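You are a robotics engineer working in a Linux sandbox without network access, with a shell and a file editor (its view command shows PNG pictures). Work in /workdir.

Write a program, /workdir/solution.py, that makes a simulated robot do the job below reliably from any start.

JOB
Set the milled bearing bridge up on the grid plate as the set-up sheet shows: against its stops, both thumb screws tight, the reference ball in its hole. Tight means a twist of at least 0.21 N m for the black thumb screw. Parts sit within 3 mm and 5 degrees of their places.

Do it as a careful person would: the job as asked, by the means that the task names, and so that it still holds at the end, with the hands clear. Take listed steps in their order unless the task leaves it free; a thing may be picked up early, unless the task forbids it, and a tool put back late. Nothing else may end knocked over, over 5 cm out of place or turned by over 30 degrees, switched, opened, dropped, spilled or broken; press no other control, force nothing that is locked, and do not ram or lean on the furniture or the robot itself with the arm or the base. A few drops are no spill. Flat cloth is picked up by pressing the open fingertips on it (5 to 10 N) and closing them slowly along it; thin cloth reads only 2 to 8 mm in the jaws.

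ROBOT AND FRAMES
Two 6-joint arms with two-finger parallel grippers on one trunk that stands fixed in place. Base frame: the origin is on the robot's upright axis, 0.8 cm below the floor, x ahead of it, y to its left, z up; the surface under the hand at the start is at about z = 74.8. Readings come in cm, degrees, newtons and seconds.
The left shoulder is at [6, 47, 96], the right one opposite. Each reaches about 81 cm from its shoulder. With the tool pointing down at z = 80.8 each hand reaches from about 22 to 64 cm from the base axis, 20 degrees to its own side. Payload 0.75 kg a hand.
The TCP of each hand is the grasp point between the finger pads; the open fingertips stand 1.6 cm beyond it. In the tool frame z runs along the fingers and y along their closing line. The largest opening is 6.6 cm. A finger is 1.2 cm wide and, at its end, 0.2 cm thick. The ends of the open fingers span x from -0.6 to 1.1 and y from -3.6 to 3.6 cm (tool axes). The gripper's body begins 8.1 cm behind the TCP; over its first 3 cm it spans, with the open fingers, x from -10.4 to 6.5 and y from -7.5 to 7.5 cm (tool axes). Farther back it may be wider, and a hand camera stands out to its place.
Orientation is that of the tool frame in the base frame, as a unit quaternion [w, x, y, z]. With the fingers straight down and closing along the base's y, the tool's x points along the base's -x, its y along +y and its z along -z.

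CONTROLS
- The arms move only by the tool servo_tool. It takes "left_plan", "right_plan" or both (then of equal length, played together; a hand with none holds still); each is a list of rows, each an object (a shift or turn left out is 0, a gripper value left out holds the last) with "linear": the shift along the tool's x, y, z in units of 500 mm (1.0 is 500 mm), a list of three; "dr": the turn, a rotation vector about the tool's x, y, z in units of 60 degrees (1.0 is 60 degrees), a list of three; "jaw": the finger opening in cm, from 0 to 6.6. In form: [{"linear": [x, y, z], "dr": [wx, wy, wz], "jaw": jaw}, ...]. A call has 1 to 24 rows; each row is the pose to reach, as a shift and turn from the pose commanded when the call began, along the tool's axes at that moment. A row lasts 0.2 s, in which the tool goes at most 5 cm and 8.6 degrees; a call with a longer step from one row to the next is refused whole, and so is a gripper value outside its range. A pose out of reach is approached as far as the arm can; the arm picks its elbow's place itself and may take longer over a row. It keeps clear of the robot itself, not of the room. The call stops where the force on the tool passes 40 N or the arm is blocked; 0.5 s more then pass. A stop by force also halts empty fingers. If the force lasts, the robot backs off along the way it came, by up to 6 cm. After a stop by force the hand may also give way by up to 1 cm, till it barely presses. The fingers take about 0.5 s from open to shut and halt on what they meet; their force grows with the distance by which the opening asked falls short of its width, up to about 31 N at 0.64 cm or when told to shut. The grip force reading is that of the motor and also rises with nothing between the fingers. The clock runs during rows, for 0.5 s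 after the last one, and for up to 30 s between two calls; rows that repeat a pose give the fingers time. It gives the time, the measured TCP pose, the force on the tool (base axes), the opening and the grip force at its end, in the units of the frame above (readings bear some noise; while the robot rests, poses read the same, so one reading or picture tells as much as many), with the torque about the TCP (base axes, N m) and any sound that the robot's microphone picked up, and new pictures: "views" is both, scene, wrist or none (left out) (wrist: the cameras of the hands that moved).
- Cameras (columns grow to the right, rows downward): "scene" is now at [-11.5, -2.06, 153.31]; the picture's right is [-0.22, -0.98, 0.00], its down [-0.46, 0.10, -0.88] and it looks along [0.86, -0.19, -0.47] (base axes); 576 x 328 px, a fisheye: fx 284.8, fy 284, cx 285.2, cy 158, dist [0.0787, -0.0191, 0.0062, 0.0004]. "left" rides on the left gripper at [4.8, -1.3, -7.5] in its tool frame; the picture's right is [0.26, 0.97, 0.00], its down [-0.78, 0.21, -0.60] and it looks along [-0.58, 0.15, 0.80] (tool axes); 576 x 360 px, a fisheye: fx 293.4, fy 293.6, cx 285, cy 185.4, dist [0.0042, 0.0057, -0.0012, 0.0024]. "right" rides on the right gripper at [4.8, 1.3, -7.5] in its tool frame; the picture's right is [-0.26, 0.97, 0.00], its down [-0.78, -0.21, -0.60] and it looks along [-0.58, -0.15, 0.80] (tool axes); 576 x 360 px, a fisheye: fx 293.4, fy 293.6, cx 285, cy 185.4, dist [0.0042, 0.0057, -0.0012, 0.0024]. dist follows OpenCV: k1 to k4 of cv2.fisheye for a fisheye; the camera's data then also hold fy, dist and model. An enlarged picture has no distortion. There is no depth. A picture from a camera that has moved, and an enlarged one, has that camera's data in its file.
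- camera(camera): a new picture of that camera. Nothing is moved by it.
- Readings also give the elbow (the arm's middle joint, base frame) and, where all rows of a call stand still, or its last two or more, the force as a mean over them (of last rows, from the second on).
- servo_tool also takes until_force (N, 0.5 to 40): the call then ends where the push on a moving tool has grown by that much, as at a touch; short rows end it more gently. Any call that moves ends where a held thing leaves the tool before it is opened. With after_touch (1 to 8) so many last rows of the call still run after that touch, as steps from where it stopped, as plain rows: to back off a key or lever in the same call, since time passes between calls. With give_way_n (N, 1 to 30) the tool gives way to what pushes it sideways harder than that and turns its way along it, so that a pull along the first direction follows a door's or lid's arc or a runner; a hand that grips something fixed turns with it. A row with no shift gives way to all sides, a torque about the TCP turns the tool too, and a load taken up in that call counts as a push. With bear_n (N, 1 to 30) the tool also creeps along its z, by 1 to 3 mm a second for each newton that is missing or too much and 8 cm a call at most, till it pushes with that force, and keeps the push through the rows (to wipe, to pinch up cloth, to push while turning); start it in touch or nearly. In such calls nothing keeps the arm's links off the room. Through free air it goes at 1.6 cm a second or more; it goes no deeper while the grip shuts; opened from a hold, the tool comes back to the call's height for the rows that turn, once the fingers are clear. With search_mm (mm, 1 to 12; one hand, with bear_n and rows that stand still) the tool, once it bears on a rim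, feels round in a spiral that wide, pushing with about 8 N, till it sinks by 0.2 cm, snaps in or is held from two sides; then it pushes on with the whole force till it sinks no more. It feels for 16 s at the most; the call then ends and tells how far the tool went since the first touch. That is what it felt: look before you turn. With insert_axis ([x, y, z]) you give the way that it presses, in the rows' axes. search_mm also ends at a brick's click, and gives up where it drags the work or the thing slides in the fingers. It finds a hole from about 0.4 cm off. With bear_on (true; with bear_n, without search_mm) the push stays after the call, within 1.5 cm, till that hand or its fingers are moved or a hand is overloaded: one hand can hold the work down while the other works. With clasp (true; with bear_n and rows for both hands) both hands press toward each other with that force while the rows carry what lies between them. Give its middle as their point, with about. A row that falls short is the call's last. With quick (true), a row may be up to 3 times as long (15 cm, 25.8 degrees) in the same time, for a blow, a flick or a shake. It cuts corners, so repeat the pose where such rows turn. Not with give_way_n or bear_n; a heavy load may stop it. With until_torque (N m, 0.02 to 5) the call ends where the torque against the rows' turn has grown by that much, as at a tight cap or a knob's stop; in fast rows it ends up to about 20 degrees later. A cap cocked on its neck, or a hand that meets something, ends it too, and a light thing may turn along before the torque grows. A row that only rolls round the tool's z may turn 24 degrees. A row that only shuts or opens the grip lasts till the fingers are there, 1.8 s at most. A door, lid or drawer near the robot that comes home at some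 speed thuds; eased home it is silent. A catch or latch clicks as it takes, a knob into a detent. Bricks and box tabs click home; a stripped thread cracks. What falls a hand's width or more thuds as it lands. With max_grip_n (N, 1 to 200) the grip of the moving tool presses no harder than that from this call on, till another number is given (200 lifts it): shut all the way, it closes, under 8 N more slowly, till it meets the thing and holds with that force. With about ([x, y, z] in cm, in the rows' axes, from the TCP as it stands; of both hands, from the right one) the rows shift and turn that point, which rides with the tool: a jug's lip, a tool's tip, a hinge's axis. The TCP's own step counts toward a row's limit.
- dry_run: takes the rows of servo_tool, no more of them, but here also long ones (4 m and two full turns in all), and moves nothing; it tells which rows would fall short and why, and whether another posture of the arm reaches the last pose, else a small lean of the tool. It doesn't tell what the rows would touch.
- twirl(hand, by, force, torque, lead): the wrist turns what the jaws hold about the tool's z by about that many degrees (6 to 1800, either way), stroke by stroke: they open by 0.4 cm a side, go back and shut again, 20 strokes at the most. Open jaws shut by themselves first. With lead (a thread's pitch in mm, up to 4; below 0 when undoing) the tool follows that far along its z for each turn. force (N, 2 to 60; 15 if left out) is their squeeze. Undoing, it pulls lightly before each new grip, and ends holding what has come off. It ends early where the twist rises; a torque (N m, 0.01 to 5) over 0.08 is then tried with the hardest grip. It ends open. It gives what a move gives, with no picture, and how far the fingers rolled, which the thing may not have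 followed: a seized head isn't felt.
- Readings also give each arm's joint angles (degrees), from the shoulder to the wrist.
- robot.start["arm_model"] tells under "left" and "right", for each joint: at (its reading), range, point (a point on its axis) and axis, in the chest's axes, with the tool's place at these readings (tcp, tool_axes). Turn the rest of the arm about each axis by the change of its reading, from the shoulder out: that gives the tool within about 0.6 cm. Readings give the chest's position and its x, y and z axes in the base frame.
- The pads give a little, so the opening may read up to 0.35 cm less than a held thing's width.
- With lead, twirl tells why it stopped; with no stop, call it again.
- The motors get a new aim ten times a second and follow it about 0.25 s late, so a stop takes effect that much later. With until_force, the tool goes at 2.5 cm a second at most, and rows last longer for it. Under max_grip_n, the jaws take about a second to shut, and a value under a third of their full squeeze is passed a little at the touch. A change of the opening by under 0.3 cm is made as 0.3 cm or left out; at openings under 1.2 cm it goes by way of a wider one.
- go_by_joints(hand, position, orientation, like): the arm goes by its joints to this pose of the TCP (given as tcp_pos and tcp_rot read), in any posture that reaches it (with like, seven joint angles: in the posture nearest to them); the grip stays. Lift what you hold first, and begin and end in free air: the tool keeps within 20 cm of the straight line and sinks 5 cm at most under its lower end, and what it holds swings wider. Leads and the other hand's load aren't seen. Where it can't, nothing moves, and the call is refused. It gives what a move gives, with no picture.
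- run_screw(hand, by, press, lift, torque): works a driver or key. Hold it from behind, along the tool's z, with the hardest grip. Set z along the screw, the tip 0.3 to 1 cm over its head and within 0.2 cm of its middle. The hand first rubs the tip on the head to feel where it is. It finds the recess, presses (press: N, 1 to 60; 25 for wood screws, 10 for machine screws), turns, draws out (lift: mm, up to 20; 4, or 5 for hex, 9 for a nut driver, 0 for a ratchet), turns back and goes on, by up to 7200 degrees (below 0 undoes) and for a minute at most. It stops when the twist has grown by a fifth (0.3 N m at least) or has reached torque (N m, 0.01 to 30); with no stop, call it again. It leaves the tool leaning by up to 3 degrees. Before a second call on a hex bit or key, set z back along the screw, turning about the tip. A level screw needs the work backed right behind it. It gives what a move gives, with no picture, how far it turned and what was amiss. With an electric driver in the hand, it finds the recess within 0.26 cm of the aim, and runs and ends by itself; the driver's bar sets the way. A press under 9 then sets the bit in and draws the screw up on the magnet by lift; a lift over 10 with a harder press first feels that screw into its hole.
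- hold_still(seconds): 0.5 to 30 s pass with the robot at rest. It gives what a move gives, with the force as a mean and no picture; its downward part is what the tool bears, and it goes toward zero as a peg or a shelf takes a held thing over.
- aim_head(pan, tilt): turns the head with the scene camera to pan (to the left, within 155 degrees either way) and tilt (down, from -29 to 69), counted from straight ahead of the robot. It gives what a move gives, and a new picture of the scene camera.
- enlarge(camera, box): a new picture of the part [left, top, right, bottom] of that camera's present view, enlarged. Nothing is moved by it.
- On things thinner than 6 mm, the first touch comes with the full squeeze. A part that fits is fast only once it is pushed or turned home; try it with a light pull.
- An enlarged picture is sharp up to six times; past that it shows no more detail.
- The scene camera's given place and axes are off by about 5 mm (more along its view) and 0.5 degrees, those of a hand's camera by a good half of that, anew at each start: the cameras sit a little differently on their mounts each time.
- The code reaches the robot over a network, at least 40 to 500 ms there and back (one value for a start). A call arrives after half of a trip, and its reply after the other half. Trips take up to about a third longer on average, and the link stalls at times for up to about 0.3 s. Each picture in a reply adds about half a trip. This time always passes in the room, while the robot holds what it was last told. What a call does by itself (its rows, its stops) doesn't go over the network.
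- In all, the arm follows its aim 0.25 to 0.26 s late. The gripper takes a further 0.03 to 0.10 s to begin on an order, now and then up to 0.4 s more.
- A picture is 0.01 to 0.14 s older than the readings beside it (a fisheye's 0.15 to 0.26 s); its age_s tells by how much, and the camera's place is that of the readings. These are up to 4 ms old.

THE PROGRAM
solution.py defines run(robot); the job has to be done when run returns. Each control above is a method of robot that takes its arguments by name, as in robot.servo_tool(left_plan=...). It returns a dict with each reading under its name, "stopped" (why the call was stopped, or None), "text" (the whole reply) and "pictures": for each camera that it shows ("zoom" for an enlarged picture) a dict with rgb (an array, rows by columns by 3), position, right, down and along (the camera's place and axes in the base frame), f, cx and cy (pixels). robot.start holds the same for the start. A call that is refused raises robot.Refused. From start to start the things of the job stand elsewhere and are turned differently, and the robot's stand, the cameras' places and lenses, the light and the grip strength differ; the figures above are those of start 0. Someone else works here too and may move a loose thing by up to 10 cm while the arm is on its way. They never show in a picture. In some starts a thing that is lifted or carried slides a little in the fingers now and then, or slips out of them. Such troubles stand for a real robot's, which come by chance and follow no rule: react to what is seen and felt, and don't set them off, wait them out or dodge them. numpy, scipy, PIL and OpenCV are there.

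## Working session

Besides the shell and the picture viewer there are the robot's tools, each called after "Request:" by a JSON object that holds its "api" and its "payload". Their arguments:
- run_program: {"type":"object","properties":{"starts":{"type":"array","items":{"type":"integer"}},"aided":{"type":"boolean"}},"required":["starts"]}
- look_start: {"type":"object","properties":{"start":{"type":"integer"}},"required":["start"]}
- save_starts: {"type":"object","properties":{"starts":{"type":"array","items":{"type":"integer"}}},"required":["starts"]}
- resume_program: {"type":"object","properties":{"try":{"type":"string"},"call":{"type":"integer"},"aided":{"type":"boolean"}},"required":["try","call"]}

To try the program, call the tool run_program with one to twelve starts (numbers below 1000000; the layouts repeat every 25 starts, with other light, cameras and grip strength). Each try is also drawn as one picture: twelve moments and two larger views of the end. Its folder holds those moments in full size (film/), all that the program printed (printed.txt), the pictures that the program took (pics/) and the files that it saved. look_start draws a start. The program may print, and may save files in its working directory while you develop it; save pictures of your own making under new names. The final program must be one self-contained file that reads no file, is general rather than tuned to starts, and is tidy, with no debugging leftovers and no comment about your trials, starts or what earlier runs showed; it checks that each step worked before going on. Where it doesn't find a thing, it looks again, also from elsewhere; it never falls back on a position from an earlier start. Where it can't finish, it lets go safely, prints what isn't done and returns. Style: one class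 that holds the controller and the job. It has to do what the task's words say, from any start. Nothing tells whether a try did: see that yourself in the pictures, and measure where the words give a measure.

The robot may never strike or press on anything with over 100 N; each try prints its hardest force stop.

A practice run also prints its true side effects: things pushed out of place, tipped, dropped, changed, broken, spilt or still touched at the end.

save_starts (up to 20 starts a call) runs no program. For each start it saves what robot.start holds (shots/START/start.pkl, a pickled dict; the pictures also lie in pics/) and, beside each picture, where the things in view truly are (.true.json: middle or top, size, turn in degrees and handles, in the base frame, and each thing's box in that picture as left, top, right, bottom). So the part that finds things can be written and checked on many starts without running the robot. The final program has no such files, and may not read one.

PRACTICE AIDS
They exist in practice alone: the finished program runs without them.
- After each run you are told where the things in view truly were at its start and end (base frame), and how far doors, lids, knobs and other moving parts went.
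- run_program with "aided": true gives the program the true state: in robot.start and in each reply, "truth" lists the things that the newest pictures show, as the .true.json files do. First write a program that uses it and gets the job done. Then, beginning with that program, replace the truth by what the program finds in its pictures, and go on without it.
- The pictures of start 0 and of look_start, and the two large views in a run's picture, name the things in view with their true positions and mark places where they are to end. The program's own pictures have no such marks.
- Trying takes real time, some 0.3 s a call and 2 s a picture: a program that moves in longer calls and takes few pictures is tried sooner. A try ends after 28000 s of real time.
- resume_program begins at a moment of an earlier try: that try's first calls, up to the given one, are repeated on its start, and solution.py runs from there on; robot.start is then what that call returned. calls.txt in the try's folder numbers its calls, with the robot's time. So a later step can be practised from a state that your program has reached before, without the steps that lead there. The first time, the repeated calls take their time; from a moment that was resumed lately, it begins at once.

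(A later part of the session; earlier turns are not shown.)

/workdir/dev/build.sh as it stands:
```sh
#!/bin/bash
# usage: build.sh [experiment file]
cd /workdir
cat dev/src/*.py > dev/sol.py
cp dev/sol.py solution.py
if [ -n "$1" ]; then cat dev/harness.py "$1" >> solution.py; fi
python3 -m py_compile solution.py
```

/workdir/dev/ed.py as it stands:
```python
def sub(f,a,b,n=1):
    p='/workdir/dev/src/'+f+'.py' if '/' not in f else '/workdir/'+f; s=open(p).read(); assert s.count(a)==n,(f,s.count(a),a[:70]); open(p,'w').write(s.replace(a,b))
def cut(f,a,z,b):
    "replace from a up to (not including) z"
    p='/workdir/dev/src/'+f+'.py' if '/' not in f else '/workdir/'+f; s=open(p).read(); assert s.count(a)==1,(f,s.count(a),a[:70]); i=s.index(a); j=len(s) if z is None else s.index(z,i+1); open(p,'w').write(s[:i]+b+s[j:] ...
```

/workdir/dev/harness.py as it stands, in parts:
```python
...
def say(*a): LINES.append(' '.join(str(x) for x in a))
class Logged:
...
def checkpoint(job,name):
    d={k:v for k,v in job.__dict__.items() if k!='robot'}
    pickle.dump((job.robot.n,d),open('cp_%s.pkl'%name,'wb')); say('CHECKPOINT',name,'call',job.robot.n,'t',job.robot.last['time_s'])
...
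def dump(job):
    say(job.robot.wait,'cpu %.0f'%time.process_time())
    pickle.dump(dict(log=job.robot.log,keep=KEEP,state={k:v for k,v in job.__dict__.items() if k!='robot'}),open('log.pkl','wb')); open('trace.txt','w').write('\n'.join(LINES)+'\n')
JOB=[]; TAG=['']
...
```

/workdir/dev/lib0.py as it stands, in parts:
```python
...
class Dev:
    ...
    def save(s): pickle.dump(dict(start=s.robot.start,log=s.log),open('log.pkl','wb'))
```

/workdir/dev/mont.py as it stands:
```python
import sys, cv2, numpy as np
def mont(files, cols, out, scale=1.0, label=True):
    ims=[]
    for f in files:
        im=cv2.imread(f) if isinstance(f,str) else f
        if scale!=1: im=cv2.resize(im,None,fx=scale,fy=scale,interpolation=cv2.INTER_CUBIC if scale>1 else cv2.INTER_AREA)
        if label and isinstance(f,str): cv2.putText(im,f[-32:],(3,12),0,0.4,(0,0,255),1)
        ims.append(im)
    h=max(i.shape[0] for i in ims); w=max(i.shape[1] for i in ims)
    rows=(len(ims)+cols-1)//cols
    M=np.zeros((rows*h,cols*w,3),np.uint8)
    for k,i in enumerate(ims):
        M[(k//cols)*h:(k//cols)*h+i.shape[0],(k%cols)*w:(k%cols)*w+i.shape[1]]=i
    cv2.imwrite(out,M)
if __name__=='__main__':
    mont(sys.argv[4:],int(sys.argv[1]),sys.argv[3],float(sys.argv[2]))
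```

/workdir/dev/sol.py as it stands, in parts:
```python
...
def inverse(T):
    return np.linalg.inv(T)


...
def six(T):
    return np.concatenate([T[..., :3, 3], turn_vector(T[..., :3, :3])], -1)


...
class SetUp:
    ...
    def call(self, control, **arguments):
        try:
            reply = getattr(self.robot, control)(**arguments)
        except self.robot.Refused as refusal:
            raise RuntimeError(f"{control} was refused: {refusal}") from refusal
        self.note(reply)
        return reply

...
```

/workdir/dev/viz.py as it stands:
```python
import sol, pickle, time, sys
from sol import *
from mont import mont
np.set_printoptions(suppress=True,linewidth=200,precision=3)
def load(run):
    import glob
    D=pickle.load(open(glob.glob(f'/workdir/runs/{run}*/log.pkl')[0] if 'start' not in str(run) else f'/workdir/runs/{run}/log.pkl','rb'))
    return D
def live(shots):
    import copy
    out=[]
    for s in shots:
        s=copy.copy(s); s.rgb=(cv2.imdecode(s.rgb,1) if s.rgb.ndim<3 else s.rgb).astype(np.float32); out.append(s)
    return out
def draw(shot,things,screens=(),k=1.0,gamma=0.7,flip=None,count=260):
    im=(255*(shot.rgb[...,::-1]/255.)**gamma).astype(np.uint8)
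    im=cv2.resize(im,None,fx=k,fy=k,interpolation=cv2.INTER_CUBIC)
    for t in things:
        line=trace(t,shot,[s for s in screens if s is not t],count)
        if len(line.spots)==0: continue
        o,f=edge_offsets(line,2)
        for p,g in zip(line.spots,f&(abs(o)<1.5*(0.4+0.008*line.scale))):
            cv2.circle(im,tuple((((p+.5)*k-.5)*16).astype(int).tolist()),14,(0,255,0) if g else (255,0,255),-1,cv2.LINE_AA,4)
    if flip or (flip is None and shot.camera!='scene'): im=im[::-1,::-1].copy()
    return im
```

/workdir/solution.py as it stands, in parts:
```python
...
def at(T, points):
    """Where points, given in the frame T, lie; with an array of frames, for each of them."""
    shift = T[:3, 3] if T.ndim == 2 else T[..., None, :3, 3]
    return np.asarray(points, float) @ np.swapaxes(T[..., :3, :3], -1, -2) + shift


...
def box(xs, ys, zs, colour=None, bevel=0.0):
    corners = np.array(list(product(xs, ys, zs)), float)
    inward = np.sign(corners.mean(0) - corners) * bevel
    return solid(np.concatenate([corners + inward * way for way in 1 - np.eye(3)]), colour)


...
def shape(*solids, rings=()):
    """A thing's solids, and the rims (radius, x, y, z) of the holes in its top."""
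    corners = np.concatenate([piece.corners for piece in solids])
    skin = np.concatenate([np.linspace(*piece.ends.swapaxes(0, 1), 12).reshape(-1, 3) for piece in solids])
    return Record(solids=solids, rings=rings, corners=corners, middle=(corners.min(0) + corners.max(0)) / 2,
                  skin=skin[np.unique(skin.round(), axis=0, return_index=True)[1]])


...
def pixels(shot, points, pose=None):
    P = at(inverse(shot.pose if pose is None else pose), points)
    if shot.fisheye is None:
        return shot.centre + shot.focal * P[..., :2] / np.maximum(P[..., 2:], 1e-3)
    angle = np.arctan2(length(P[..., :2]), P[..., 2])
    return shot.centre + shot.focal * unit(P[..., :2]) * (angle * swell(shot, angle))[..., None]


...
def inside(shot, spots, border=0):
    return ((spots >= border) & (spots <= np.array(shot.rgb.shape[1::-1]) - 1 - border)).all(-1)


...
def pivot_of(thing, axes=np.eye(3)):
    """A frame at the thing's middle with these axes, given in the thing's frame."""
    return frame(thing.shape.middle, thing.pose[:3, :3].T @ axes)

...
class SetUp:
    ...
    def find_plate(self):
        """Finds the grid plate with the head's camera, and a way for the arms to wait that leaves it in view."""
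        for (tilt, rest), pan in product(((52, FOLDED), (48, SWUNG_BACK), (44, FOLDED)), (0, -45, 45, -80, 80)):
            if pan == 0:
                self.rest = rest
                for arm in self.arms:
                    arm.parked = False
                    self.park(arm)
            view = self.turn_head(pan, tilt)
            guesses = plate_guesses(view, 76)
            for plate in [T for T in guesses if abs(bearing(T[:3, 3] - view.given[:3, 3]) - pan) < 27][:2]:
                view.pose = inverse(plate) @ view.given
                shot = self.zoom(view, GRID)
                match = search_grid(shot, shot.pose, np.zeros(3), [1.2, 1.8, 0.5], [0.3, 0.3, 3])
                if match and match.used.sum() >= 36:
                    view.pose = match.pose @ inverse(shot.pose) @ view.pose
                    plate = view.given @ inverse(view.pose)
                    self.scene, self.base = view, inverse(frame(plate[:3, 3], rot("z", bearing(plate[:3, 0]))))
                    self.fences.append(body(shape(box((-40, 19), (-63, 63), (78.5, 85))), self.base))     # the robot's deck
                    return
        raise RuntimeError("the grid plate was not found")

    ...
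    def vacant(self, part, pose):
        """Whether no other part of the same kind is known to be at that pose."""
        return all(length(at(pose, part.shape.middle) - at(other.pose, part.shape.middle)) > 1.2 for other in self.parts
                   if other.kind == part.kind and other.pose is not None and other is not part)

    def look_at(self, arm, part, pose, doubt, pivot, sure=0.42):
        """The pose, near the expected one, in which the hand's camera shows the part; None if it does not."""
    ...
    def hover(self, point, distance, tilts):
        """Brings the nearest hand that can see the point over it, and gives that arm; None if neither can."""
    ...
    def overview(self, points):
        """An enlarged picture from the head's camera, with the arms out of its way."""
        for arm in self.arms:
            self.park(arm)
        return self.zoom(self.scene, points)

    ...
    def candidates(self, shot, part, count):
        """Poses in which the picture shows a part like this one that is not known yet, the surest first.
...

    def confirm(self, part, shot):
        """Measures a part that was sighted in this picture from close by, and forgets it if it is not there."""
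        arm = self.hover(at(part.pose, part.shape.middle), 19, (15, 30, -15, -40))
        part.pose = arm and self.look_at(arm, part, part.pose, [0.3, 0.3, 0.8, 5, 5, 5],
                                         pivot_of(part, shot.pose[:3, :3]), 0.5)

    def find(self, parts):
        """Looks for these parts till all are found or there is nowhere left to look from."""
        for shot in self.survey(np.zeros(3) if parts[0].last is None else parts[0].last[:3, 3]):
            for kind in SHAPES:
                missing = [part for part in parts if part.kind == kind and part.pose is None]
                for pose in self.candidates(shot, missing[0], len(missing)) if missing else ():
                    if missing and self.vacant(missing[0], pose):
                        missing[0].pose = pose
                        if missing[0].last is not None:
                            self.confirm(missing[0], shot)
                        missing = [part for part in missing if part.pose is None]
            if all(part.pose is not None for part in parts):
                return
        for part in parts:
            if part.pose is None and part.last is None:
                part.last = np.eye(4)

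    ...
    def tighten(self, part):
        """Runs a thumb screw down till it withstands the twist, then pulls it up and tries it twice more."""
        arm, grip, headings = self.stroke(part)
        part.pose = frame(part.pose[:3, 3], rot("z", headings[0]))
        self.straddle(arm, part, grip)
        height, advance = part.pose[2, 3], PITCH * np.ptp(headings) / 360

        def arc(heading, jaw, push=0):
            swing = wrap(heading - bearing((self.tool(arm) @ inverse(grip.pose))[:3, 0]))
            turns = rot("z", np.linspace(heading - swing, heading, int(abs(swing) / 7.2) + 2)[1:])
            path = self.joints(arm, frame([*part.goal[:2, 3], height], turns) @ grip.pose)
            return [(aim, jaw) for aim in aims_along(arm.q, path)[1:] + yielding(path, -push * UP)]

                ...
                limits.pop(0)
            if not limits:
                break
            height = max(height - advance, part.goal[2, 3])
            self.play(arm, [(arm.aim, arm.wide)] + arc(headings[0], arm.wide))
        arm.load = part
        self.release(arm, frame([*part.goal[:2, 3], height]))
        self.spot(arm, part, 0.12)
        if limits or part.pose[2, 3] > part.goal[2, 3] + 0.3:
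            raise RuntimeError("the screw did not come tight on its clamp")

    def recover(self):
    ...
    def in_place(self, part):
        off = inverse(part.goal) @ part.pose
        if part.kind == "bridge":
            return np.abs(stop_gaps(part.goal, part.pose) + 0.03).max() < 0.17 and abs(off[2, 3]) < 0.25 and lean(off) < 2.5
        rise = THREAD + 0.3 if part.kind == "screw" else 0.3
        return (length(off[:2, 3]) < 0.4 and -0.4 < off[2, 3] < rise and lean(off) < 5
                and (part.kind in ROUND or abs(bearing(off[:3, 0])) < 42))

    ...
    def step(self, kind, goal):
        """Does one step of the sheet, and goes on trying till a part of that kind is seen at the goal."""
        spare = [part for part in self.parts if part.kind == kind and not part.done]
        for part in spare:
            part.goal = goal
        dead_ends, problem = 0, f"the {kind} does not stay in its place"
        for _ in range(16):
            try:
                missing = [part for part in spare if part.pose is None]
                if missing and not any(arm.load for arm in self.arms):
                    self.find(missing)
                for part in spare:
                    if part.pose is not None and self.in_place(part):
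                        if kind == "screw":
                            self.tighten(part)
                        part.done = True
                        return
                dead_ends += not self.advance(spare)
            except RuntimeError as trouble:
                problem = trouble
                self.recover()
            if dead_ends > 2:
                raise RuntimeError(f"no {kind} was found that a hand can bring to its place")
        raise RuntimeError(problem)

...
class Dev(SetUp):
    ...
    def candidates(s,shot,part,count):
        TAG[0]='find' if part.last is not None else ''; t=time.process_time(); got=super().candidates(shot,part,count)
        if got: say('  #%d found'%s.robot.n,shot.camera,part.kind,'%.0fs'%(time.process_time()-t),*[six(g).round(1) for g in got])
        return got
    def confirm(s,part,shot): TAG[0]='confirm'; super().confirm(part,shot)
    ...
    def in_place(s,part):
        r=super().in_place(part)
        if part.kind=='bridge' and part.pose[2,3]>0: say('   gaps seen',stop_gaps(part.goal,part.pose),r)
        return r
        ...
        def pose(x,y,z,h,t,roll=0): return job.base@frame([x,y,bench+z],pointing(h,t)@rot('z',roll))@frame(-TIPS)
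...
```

```bash
cd /workdir; awk '/CHECKPOINT 9/,/CHECKPOINT 10/' runs/026_start17/trace.txt | cut -c1-170 | tail -42; python3 dev/fin.py 026
```

```text
   fit[216] hand clamp pose [10.55 -0.04  0.31] d [0.18 0.19 0.46] [-1.6  4.1 -5. ] merit 0.61
   fit[217] hand clamp pose [10.54 -0.03  0.29] d [0.19 0.24 0.46] [-1.8  4.8 -5.7] merit 0.72
  #1021 settle [ 0.07 -0.02 -0.04] turn [-0.1  0.1 -0.2] q [ 36.  41.  71. -19.  37.  40.] gap 2.64 F [-1.  1. -3.]
  #1022 dip 0.90 [ 0.09 -0.2  -0.95] tip [8.05 0.25 4.21] gap 2.64 F [ 1. -1. -2.]
  #1023 sink [-0.02 -0.08 -0.04] gap 2.64 F [ 4. -6. -2.]
  #1025 sink [-0.02 -0.04  0.1 ] gap 2.64 F [  8. -10.   0.]
  #1026 jaws 4.2 [-0.04  0.13  0.17] gap 4.15 F [  8. -12.  -0.]
   fit[218] spot screw pose [7.89 0.1  4.67] d [ 0.35  0.08 -0.03] [-0.9  1.8  0. ] merit 0.66
   fit[219] spot screw pose [7.92 0.09 4.66] d [ 0.4   0.05 -0.04] [-1.5  0.7  0.9] merit 0.69
#1028 TAKE screw right tilt 38 width 2.8 cost 1.1 [ 7.9  0.1  4.7 -1.5  0.7  0.9]
   fit[220] spot screw pose [7.91 0.07 4.68] d [ 0.   -0.03  0.02] [-0.5 -0.5  0.4] merit 0.69
  #1031 settle [ 0.05 -0.22 -0.21] turn [-0.4 -0.   0.1] q [ 37.  45.  69. -24.  39.  54.] gap 4.15 F [-3.  4. -0.]
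  #1032 sink [ 0.1   0.04 -0.06] gap 4.15 F [-6.  9. -2.]
  #1033 jaws 0 [-0.04 -0.02 -0.01] gap 2.67 F [-9. 12. -0.]
#1034 PUT screw [7.5 0.  4.2 0.  0.  0. ]
   grid (6, 0.08) shift [ 0.   -0.01  0.03]
   fit[221] hand screw pose [10.86 -2.95 11.27] d [ 0.04 -0.01 -0.01] [-0.6  2.7  0.5] merit 0.86
   fit[222] hand clamp pose [10.48  0.1   0.14] d [0.03 0.22 0.21] [-0.1  1.7 -2.8] merit 0.54
   fit[223] hand clamp pose [10.5   0.05  0.14] d [0.2  0.05 0.4 ] [-0.5  6.9  0.5] merit 0.73
  #1040 settle [-0.1   0.09  0.02] [-0.01 -0.04 -0.01] turn [ 0.  -0.2  0.3] q [ 27.  41.  71.  29.  36. -39.] gap 2.67 F [-2.  6. -3.]
  #1041 dip 0.88 [ 0.04 -0.15 -0.85] tip [ 8.02 -0.03  4.24] gap 2.67 F [  4. -11.  -2.]
  #1042 sink [-0.01 -0.05 -0.01] gap 2.67 F [-1. -0. -2.]
  #1044 sink [ 0.08 -0.01  0.09] gap 2.67 F [  4. -11.  -1.]
  #1045 jaws 4.2 [-0.   -0.02  0.  ] gap 4.18 F [  3. -11.   0.]
   fit[224] spot screw pose [7.86 0.17 4.63] d [ 0.35  0.17 -0.07] [0.1 0.8 0.5] merit 0.72
#1047 TAKE screw right tilt 38 width 2.8 cost 1.1 [7.9 0.2 4.6 0.1 0.8 0.5]
   fit[225] spot screw pose [7.95 0.2  4.62] d [ 0.1   0.03 -0.01] [ 0.2 -0.8  0.7] merit 0.71
  #1050 settle [ 0.   -0.07 -0.11] turn [-0.2 -0.   0. ] q [ 37.  44.  72. -29.  36.  58.] gap 4.18 F [-1.  2.  0.]
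  #1051 sink [-0.06 -0.02  0.16] gap 4.18 F [-5.  6. -1.]
  #1052 jaws 0 [0.01 0.01 0.01] gap 2.64 F [-5.  6.  0.]
#1053 PUT screw [7.5 0.  4.2 0.  0.  0. ]
   grid (6, 0.09) shift [-0.05  0.    0.05]
   fit[226] hand screw pose [11.05 -2.9  11.07] d [ 0.02 -0.06  0.09] [ 0.  -0.1 -0. ] merit 0.86
   fit[227] hand clamp pose [10.54  0.16  0.15] d [0.15 0.27 0.29] [-0.9  3.6 -2.4] merit 0.54
   fit[228] hand clamp pose [10.56 -0.03  0.29] d [0.22 0.06 0.5 ] [-2.   5.7 -1. ] merit 0.74
  #1058 settle [-0.06  0.06  0.14] turn [ 0.2 -0.   0.1] q [ 26.  41.  72.  36.  37. -45.] gap 2.64 F [ 2. -6. -1.]
  #1059 dip 0.74 [ 0.04 -0.13 -0.74] tip [8.03 0.02 4.28] gap 2.64 F [ 2. -3. -2.]
  #1060 sink [-0.04 -0.08  0.11] gap 2.64 F [-1. -0. -3.]
  #1062 sink [ 0.06 -0.01  0.14] gap 2.61 F [ 3. -9. -1.]
  #1063 jaws 4.2 [-0.06 -0.    0.06] gap 4.23 F [  4. -12.  -1.]
   fit[229] spot screw pose [7.83 0.18 4.67] d [ 0.31  0.16 -0.03] [-0.9  0.7 -0.4] merit 0.72
CHECKPOINT 10 call 1065 t 2404.4
026_start11 -
026_start12 n12 round max 24.13 tilt 120 | br [-0.13  0.12 -0.16] yaw -0 t0 | cl [ 0.05  0.09 -0.19] yaw 1 t0 | cl [ 0.02 -0.11 -0.19] yaw 2 t0
026_start13 n12 round max 6.76 tilt 4 | br [-0.04  0.19 -0.13] yaw 0 t0 | cl [ 0.04 -0.03 -0.17] yaw 2 t0 | cl [-0.05 -0.12 -0.17] yaw 2 t0
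026_start16 n9 round max 17.19 tilt 79 | br [0.03 0.02 0.03] yaw -0 t0 | cl [21.44  4.47 -1.31] yaw 59 t90 | cl [ 4.94  4.47 -1.31] yaw -121 t90
026_start17 n12 round max 6.78 tilt 91 | br [-0.37  0.33 -0.46] yaw -0 t15 | cl [-0.09  0.03 -0.2 ] yaw 2 t1 | cl [0.18 0.05 0.2 ] yaw -0 t6
026_start18 n12 round max 4.28 tilt 2 | br [-0.08 -0.1  -0.1 ] yaw -0 t0 | cl [ 0.02  0.03 -0.13] yaw -0 t0 | cl [ 0.01  0.24 -0.13] yaw -10 t0
026_start19 n12 round max 6.74 tilt 11 | br [ 0.06  0.03 -0.16] yaw 0 t0 | cl [-0.02  0.03 -0.09] yaw 1 t0 | cl [-0.07 -0.06 -0.09] yaw 0 t0
026_start21 n9 round max 14.98 tilt 3 | br [-0.04  0.   -0.14] yaw -1 t0 | cl [ 0.05 -0.09 -0.07] yaw -2 t0 | cl [-0.03 -0.03 -0.07] yaw 0 t0
026_start22 n12 round max 9.00 tilt 5 | br [ 0.   -0.01 -0.14] yaw 0 t0 | cl [-0.03  0.01 -0.18] yaw 0 t0 | cl [-0.09 -0.01 -0.18] yaw 0 t0
026_start7 n12 round max 8.98 tilt 1 | br [ 0.07  0.01 -0.28] yaw -0 t0 | cl [-0.02 -0.12 -0.22] yaw -1 t0 | cl [-0.08  0.04 -0.22] yaw -2 t0/workdir/dev/fin.py:19: RuntimeWarning: Mean of empty slice.
  A=np.array([e[1] for e in E]);B=np.array([e[2] for e in E]); a=(A-A.mean(0))[:,:2]@[1,1j]; b=(B-B.mean(0))[:,:2]@[1,1j]
numpy/_core/_methods.py:144: RuntimeWarning: invalid value encountered in scalar divide
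  ret = ret.dtype.type(ret / rcount)
```

```bash
cd /workdir; ls runs/027_start29 runs/027_start29/pics runs/027_start29/film; cat dev/e11.py; cat runs/027_start29/printed.txt | head -50; cat runs/027_start29/trace.txt | tail -30 | cut -c1-200
```

```text
runs/027_start29:
calls.txt
cp_a.pkl
film
film.png
log.pkl
pics
printed.txt
solution.py
trace.txt

runs/027_start29/film:
00_0s.png
01_6s.png
02_8s.png
03_19s.png
04_25s.png
05_35s.png
06_42s.png
07_47s.png
08_56s.png
09_72s.png
10_77s.png
11_79s.png

runs/027_start29/pics:
000_left.json
000_left.png
000_right.json
000_right.png
000_scene.json
000_scene.png
003_scene.json
003_scene.png
004_zoom.json
004_zoom.png
005_scene.json
005_scene.png
006_zoom.json
006_zoom.png
009_right.json
009_right.png
012_right.json
012_right.png
015_right.json
015_right.png
017_right.json
017_right.png
021_right.json
021_right.png
027_right.json
027_right.png
031_right.json
031_right.png
def run(robot):
    job=Dev(Logged(robot)); JOB.append(job)
    try:
        job.find_plate(); arm=job.arms[1]; job.learn_arm(arm); checkpoint(job,'a')
        bench=at(inverse(job.base),[0,0,BENCH])[2]; print('bench %.1f'%bench,len(arm.views))
        def pose(x,y,z,h,t,roll=0): return job.base@frame([x,y,bench+z],pointing(h,t)@rot('z',roll))@frame(-TIPS)
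        def dry(T):
            D=inverse(job.tool(arm))@T; rows=[{'linear':(D[:3,3]/50*k/20).tolist()} for k in range(1,21)]
            r=job.robot.dry_run(right_plan=rows); say(r['text']); return r['text']
        for y,h,t in ((-30,215,50),(-36,200,48)):
            T=pose(22,y,2,h,t); say(job.joints(arm,T)); job.travel(arm,T,OPEN); s=job.snap(arm); keep('under',job,shots=[s])
            print([(x['centre'],x['yaw']) for x in job.robot.last['truth'] if 'bridge' in x['name']],end='')
        job.jaws(arm,0); dry(pose(12,-36,2,200,48))
        job.glide(arm,job.base@frame([6,0,12])@inverse(job.base)@job.tool(arm))
        job.travel(arm,pose(22,-36,2,0,-45),0); dry(pose(12,-36,2,0,-45))
    except Exception: print(traceback.format_exc()[-600:])
    dump(job)
bench 74.2 5
[([11.4, -46.2, 76.0], -113.0)][([11.4, -46.2, 76.0], -113.0)]CHECKPOINT a call 17 t 36.0
[  42.07   38.04  109.43    7.96   80.99 -178.29]
[  28.22   32.78  120.53    8.85   73.17 -178.33]
  #25 jaws 0 [-0.07  0.03 -0.02] gap 0.0 F [ 4. -2.  3.]
right hand would fall short: row 9, 10, 11, 12, 13, 14, 15, 16, 17, 18, 19, 20 (row 9: the arm would meet the robot's body; short by 0.5 cm and 0.0 degrees; no clear posture reaches the last pose from
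right hand would fall short: row 10, 11, 12, 13, 14, 15, 16, 17, 18, 19, 20 (row 10: the arm would meet the robot's body; short by 0.6 cm and 0.0 degrees; no clear posture reaches the last pose from h
{'go_by_joints': [2, 7.0], 'aim_head': [2, 6.4], 'enlarge': [2, 3.0], 'servo_tool': [17, 89.6], 'camera': [7, 7.0], 'dry_run': [2, 0.6]} cpu 6
```

```bash
cd /workdir; python3 -c "
from PIL import Image
fs=['runs/027_start29/film/08_56s.png','runs/027_start29/pics/027_right.png','runs/027_start29/pics/031_right.png','runs/027_start29/pics/005_scene.png']
ims=[Image.open(f).convert('RGB') for f in fs]; print([i.size for i in ims])
ims=[i.resize((720,int(720*i.size[1]/i.size[0]))) for i in ims]
W=Image.new('RGB',(1440,1000))
for k,i in enumerate(ims): W.paste(i,(720*(k%2),540*(k//2)))
W.save('/tmp/m.png')"
```

```text
[(640, 400), (576, 360), (576, 360), (576, 328)]
```

View /tmp/m.png

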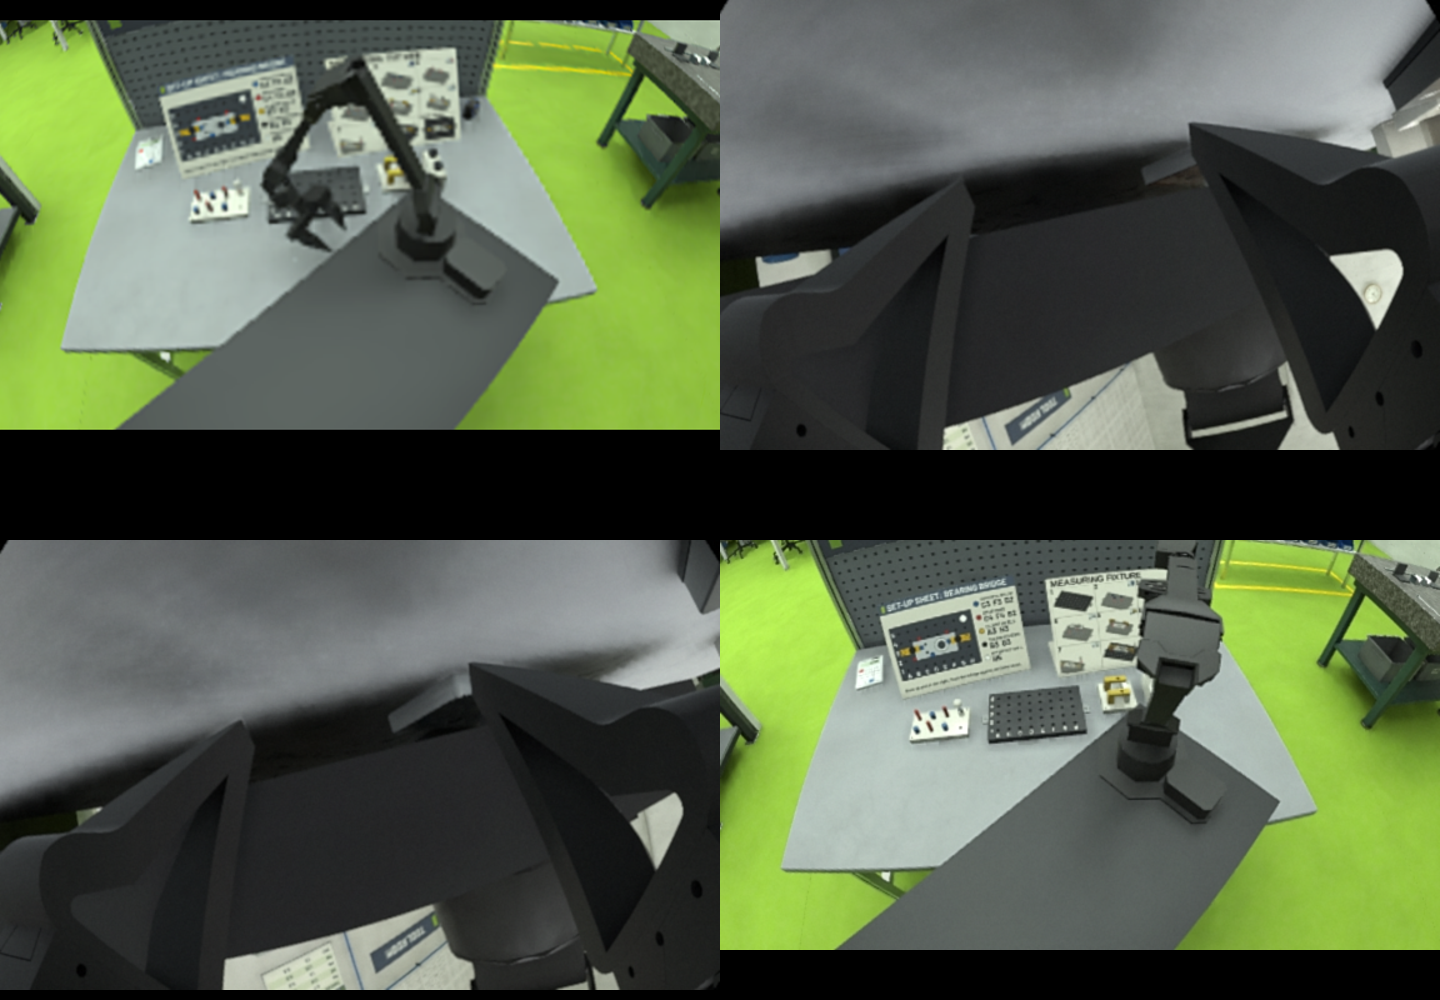

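```bash
cd /workdir; grep -h "found scene clamp" runs/02[456]_start*/trace.txt | cut -c1-150 | head -40; head -12 runs/026_start16/trace.txt | cut -c1-220; cat dev/viz.py | head -60
```

```text
  #46 found scene clamp [21.41  0.34 -0.29  0.    0.   -0.02] [21.42  5.74 -0.3   0.    0.   -0.2 ]
  #44 found scene clamp [21.47  5.74 -0.29  0.    0.   -0.41] [21.48  0.36 -0.3   0.    0.   -0.13]
  #43 found scene clamp [21.42  5.8  -0.3   0.    0.   -0.32] [21.42  0.39 -0.29  0.    0.   -0.15]
  #43 found scene clamp [21.44  5.76 -0.29  0.    0.   -0.22] [21.45  0.37 -0.3   0.    0.    0.07]
  #42 found scene clamp [21.49  5.78 -0.3   0.    0.   -0.93]
  #44 found scene clamp [21.45  0.38 -0.29  0.    0.   -0.37]
  #51 found scene clamp [21.42  0.29 -0.29  0.    0.   -0.23] [21.41  5.7  -0.29  0.    0.   -0.22]
  #43 found scene clamp [21.45  5.75 -0.29  0.    0.   -0.43] [21.46  0.35 -0.28  0.    0.   -0.21]
  #43 found scene clamp [21.42  0.4  -0.3   0.    0.   -0.22] [21.42  5.79 -0.3   0.    0.   -0.44]
  #43 found scene clamp [21.47  5.74 -0.3   0.    0.   -0.17] [21.47  0.33 -0.3   0.    0.   -0.11]
  #236 found scene clamp [21.53  0.36 -0.26  0.49  0.19  0.59]
  #22 found scene clamp [21.42  5.75 -0.3   0.    0.   -0.28] [21.42  0.34 -0.29  0.    0.   -0.03]
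  #42 found scene clamp [21.45  0.33 -0.29  0.    0.   -0.07] [21.45  5.74 -0.3   0.    0.   -0.3 ]
  #42 found scene clamp [21.5   5.74 -0.3   0.    0.   -0.02]
  #44 found scene clamp [21.47  0.36 -0.3   0.    0.   -0.17]
  #43 found scene clamp [21.41  0.38 -0.29  0.    0.   -0.08] [21.41  5.79 -0.3   0.    0.   -0.35]
  #42 found scene clamp [21.5   5.74 -0.3   0.    0.   -1.01]
  #44 found scene clamp [21.48  0.36 -0.29  0.    0.   -0.18]
  #48 found scene clamp 1s [21.4  0.3 -0.3  0.   0.  -0. ] [21.4  5.8 -0.3  0.   0.  -0.2] [ 26.    0.3  -0.3   0.    0.  179.2]
  #47 found scene clamp 1s [21.4  0.4 -0.3  0.   0.  -0. ] [21.4  5.8 -0.3  0.   0.  -0.2] [ 25.9   0.3  -0.3   0.    0.  179.4]
  #335 found scene clamp 4s [-10.5  -0.    0.    0.2   0.1   0.7] [10.6 -5.7 -0.2 -2.5  4.4 66.5] [  11.9   -2.    -0.    -6.1    1.6 -113.1] [  11.1 
  #45 found scene clamp 0s [  21.9    5.4   -0.3   -0.    -0.  -115.5]
  #47 found scene clamp 1s [21.5  0.3 -0.3  0.   0.   0.1] [ 26.    0.3  -0.3   0.    0.  179.5]
  #292 found scene clamp 3s [21.4  0.2 -0.2  0.6  0.1  0.2] [21.4  5.7 -0.3  0.3  0.1 -0.1] [21.1  5.   0.5  1.  -0.1 -0.1] [ 25.8  -0.    0.1  -1.4  
  #312 found scene clamp 3s [ 26.    0.3  -0.2  -2.   -1.2 178.6] [ 20.7  -1.4   0.7 -11.1   2.   -0.3]
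  #47 found scene clamp 1s [21.4  0.4 -0.3  0.   0.   0. ] [21.4  5.8 -0.3  0.   0.  -0.2] [ 26.    0.3  -0.3   0.    0.  179.3]
  #625 found scene clamp 4s [21.5  0.4 -0.3  0.4 -0.  -1.2] [21.3  5.5 -0.   0.6 -0.2 -0.4] [21.2 -0.3  0.5  1.  -0.5 -1.7] [ 25.7  -0.1   0.1   1.1  
  #47 found scene clamp 1s [21.4  0.4 -0.3  0.   0.   0. ] [21.4  5.8 -0.3  0.   0.  -0.3] [ 25.9   0.3  -0.3   0.    0.  179.2]
  #48 found scene clamp 1s [21.4  5.8 -0.3  0.   0.  -0.1] [21.4  0.3 -0.3  0.   0.   0.1] [ 26.    0.3  -0.3   0.    0.  179.3]
  #373 found scene clamp 2s [21.5  5.8 -0.3  0.4  0.1 -0.3] [21.2  5.1  0.4  1.1 -0.3 -0.6] [21.   4.5  0.9  0.5 -0.1 -0.8]
  #46 found scene clamp 1s [21.4  0.3 -0.3  0.   0.   0. ] [21.4  5.8 -0.3  0.   0.  -0.4] [ 25.9   0.3  -0.3   0.    0.  179.4]
  #46 found scene clamp 1s [21.4  5.8 -0.3  0.   0.  -0.5] [21.4  0.3 -0.3  0.   0.  -0. ]
  #268 found scene clamp 3s [-10.4  -0.1   0.1   1.1  -0.4  -0.6] [ -5.9  -0.1   0.2  -1.1  -2.5 178.9]
  #269 found scene clamp 1s [-10.2   0.3  -0.1  -4.1  -7.5 -90.1]
  #281 found scene clamp 2s [-10.4  -0.5   0.5   1.3  -0.4  -0.8] [-10.5  -1.7   0.7 -10.7  -0.5   0.9]
  #312 found scene clamp 1s [ 26.4 -13.7  -0.9  70.4 -66.7 -68.1]
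  #48 found scene clamp 1s [21.4  5.8 -0.3  0.   0.  -0.5] [21.4  0.4 -0.3  0.   0.  -0.5]
  #45 found scene clamp 0s [  21.9    5.4   -0.3   -0.    -0.  -115.5]
  #46 found scene support 0s [-33.8  -3.4  -0.3   0.    0.    1.6] [-25.4  -3.4  -0.3   0.    0.    1.8] [-29.6   1.5  -0.3   0.    0.   -0.9]
  #46 found scene pin 0s [-33.8   1.4  -0.3   0.    0.   -1.3] [-25.4   1.4  -0.3   0.    0.    2.2] [-29.6  -3.4  -0.3   0.    0.   -1.3]
  #46 found scene ball 0s [-21.2   1.5  -0.3   0.    0.    0.6]
  #47 found scene clamp 1s [21.5  0.3 -0.3  0.   0.   0.1] [ 26.    0.3  -0.3   0.    0.  179.5]
  #47 found scene screw 0s [35.   5.7  3.4  0.   0.   0. ] [35.   0.2  3.4  0.   0.   0.1]
  #47 found scene bridge 1s [ 26.2 -13.7  -2.1   0.    0.   14.2]
plate [ 56.68  -1.46  75.3    0.     0.   -78.87] [7, 7]
CHECKPOINT p call 47 t 102.6
{'go_by_joints': [8, 8.8], 'aim_head': [1, 1.8], 'enlarge': [4, 5.3], 'servo_tool': [20, 45.3], 'camera': [14, 15.6]} cpu 15
#47 TAKE support left tilt 30 width 1.6 cost 0.8 [-33.8  -3.4  -0.3   0.    0.    1.6]
   fit[0] spot support pose [-33.82  -3.56  -0.28] d [ 0.01 -0.19  0.01] [ 0.   0.2 -0.8] merit 0.94
import sol, pickle, time, sys
from sol import *
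from mont import mont
np.set_printoptions(suppress=True,linewidth=200,precision=3)
def load(run):
    import glob
    D=pickle.load(open(glob.glob(f'/workdir/runs/{run}*/log.pkl')[0] if 'start' not in str(run) else f'/workdir/runs/{run}/log.pkl','rb'))
    return D
def live(shots):
    import copy
    out=[]
    for s in shots:
        s=copy.copy(s); s.rgb=(cv2.imdecode(s.rgb,1) if s.rgb.ndim<3 else s.rgb).astype(np.float32); out.append(s)
    return out
def draw(shot,things,screens=(),k=1.0,gamma=0.7,flip=None,count=260):
    im=(255*(shot.rgb[...,::-1]/255.)**gamma).astype(np.uint8)
    im=cv2.resize(im,None,fx=k,fy=k,interpolation=cv2.INTER_CUBIC)
    for t in things:
        line=trace(t,shot,[s for s in screens if s is not t],count)
        if len(line.spots)==0: continue
        o,f=edge_offsets(line,2)
        for p,g in zip(line.spots,f&(abs(o)<1.5*(0.4+0.008*line.scale))):
            cv2.circle(im,tuple((((p+.5)*k-.5)*16).astype(int).tolist()),14,(0,255,0) if g else (255,0,255),-1,cv2.LINE_AA,4)
    if flip or (flip is None and shot.camera!='scene'): im=im[::-1,::-1].copy()
    return im
```

```bash
cd /workdir; cp -r dev/src dev/src_v4; cat > /tmp/p.py <<'EOF'
import sys; sys.path.insert(0,'dev')
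from ed import *
sub('60_see',"box((-40, 19), (-63, 63), (78.5, 85))), self.base))     #","box((-40, 18.5), (-61.5, 61.5), (76, 85))), self.base))  #")
cut('60_see',"    def confirm(self, part, shot):","    def find(self, parts):",'''    def confirm(self, part, shot):
        """Looks again at a part that was sighted in this picture, and forgets it if it is not there.

        A lost part is measured from close by; one in its holder only needs a picture that does not cut it off.
        """
        middle = at(part.pose, part.shape.middle)
        if part.last is not None:
            arm = self.hover(middle, 19, (15, 30, -15, -40))
            part.pose = arm and self.look_at(arm, part, part.pose, [0.3, 0.3, 0.8, 5, 5, 5],
                                             pivot_of(part, shot.pose[:3, :3]), 0.5)
        elif shot.camera == "scene" and not inside(shot, pixels(shot, at(part.pose, part.shape.skin)), 20).all():
            part.pose = None
            poses = self.candidates(self.overview([middle]), part, 1)
            part.pose = next((pose for pose in poses if self.vacant(part, pose)), None)

''')
sub('60_see',"""                        if missing[0].last is not None:
                            self.confirm(missing[0], shot)
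""","""                        self.confirm(missing[0], shot)
""")
sub('70_job','''then pulls it up and tries it twice more."""''','''then pulls it up and tries it twice more.

        Tells whether it took the thread at all.
        """''')
sub('70_job','''        if limits or part.pose[2, 3] > part.goal[2, 3] + 0.3:
            raise RuntimeError("the screw did not come tight on its clamp")
''','''        proud = part.pose[2, 3] > part.goal[2, 3] + 0.3
        if proud != bool(limits):
            raise RuntimeError("the screw did not come tight on its clamp")
        return not proud
''')
sub('70_job','''                    if part.pose is not None and self.in_place(part):
                        if kind == "screw":
                            self.tighten(part)
                        part.done = True
''','''                    if part.pose is not None and self.in_place(part) and (kind != "screw" or self.tighten(part)):
                        part.done = True
''')
EOF
python3 /tmp/p.py; bash dev/build.sh; wc solution.py; awk 'length>125' solution.py | wc -l
```

```text
 1507  9633 76882 solution.py
3
```

```bash
cd /workdir; cat > dev/e6.py <<'EOF'
class Full(Dev):
    def prepare(s): super().prepare(); say('plate',six(inverse(s.base)),[len(a.views) for a in s.arms]); checkpoint(s,'p')
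    def step(s,kind,goal): super().step(kind,goal); checkpoint(s,sum(p.done for p in s.parts)-1)
def run(robot):
    job=Full(Logged(robot)); JOB.append(job)
    try: job.run(); job.call('camera',camera='scene')
    except Exception: print(traceback.format_exc()[-900:])
    dump(job)
EOF
bash dev/build.sh dev/e6.py
```

```text
(no output)
```

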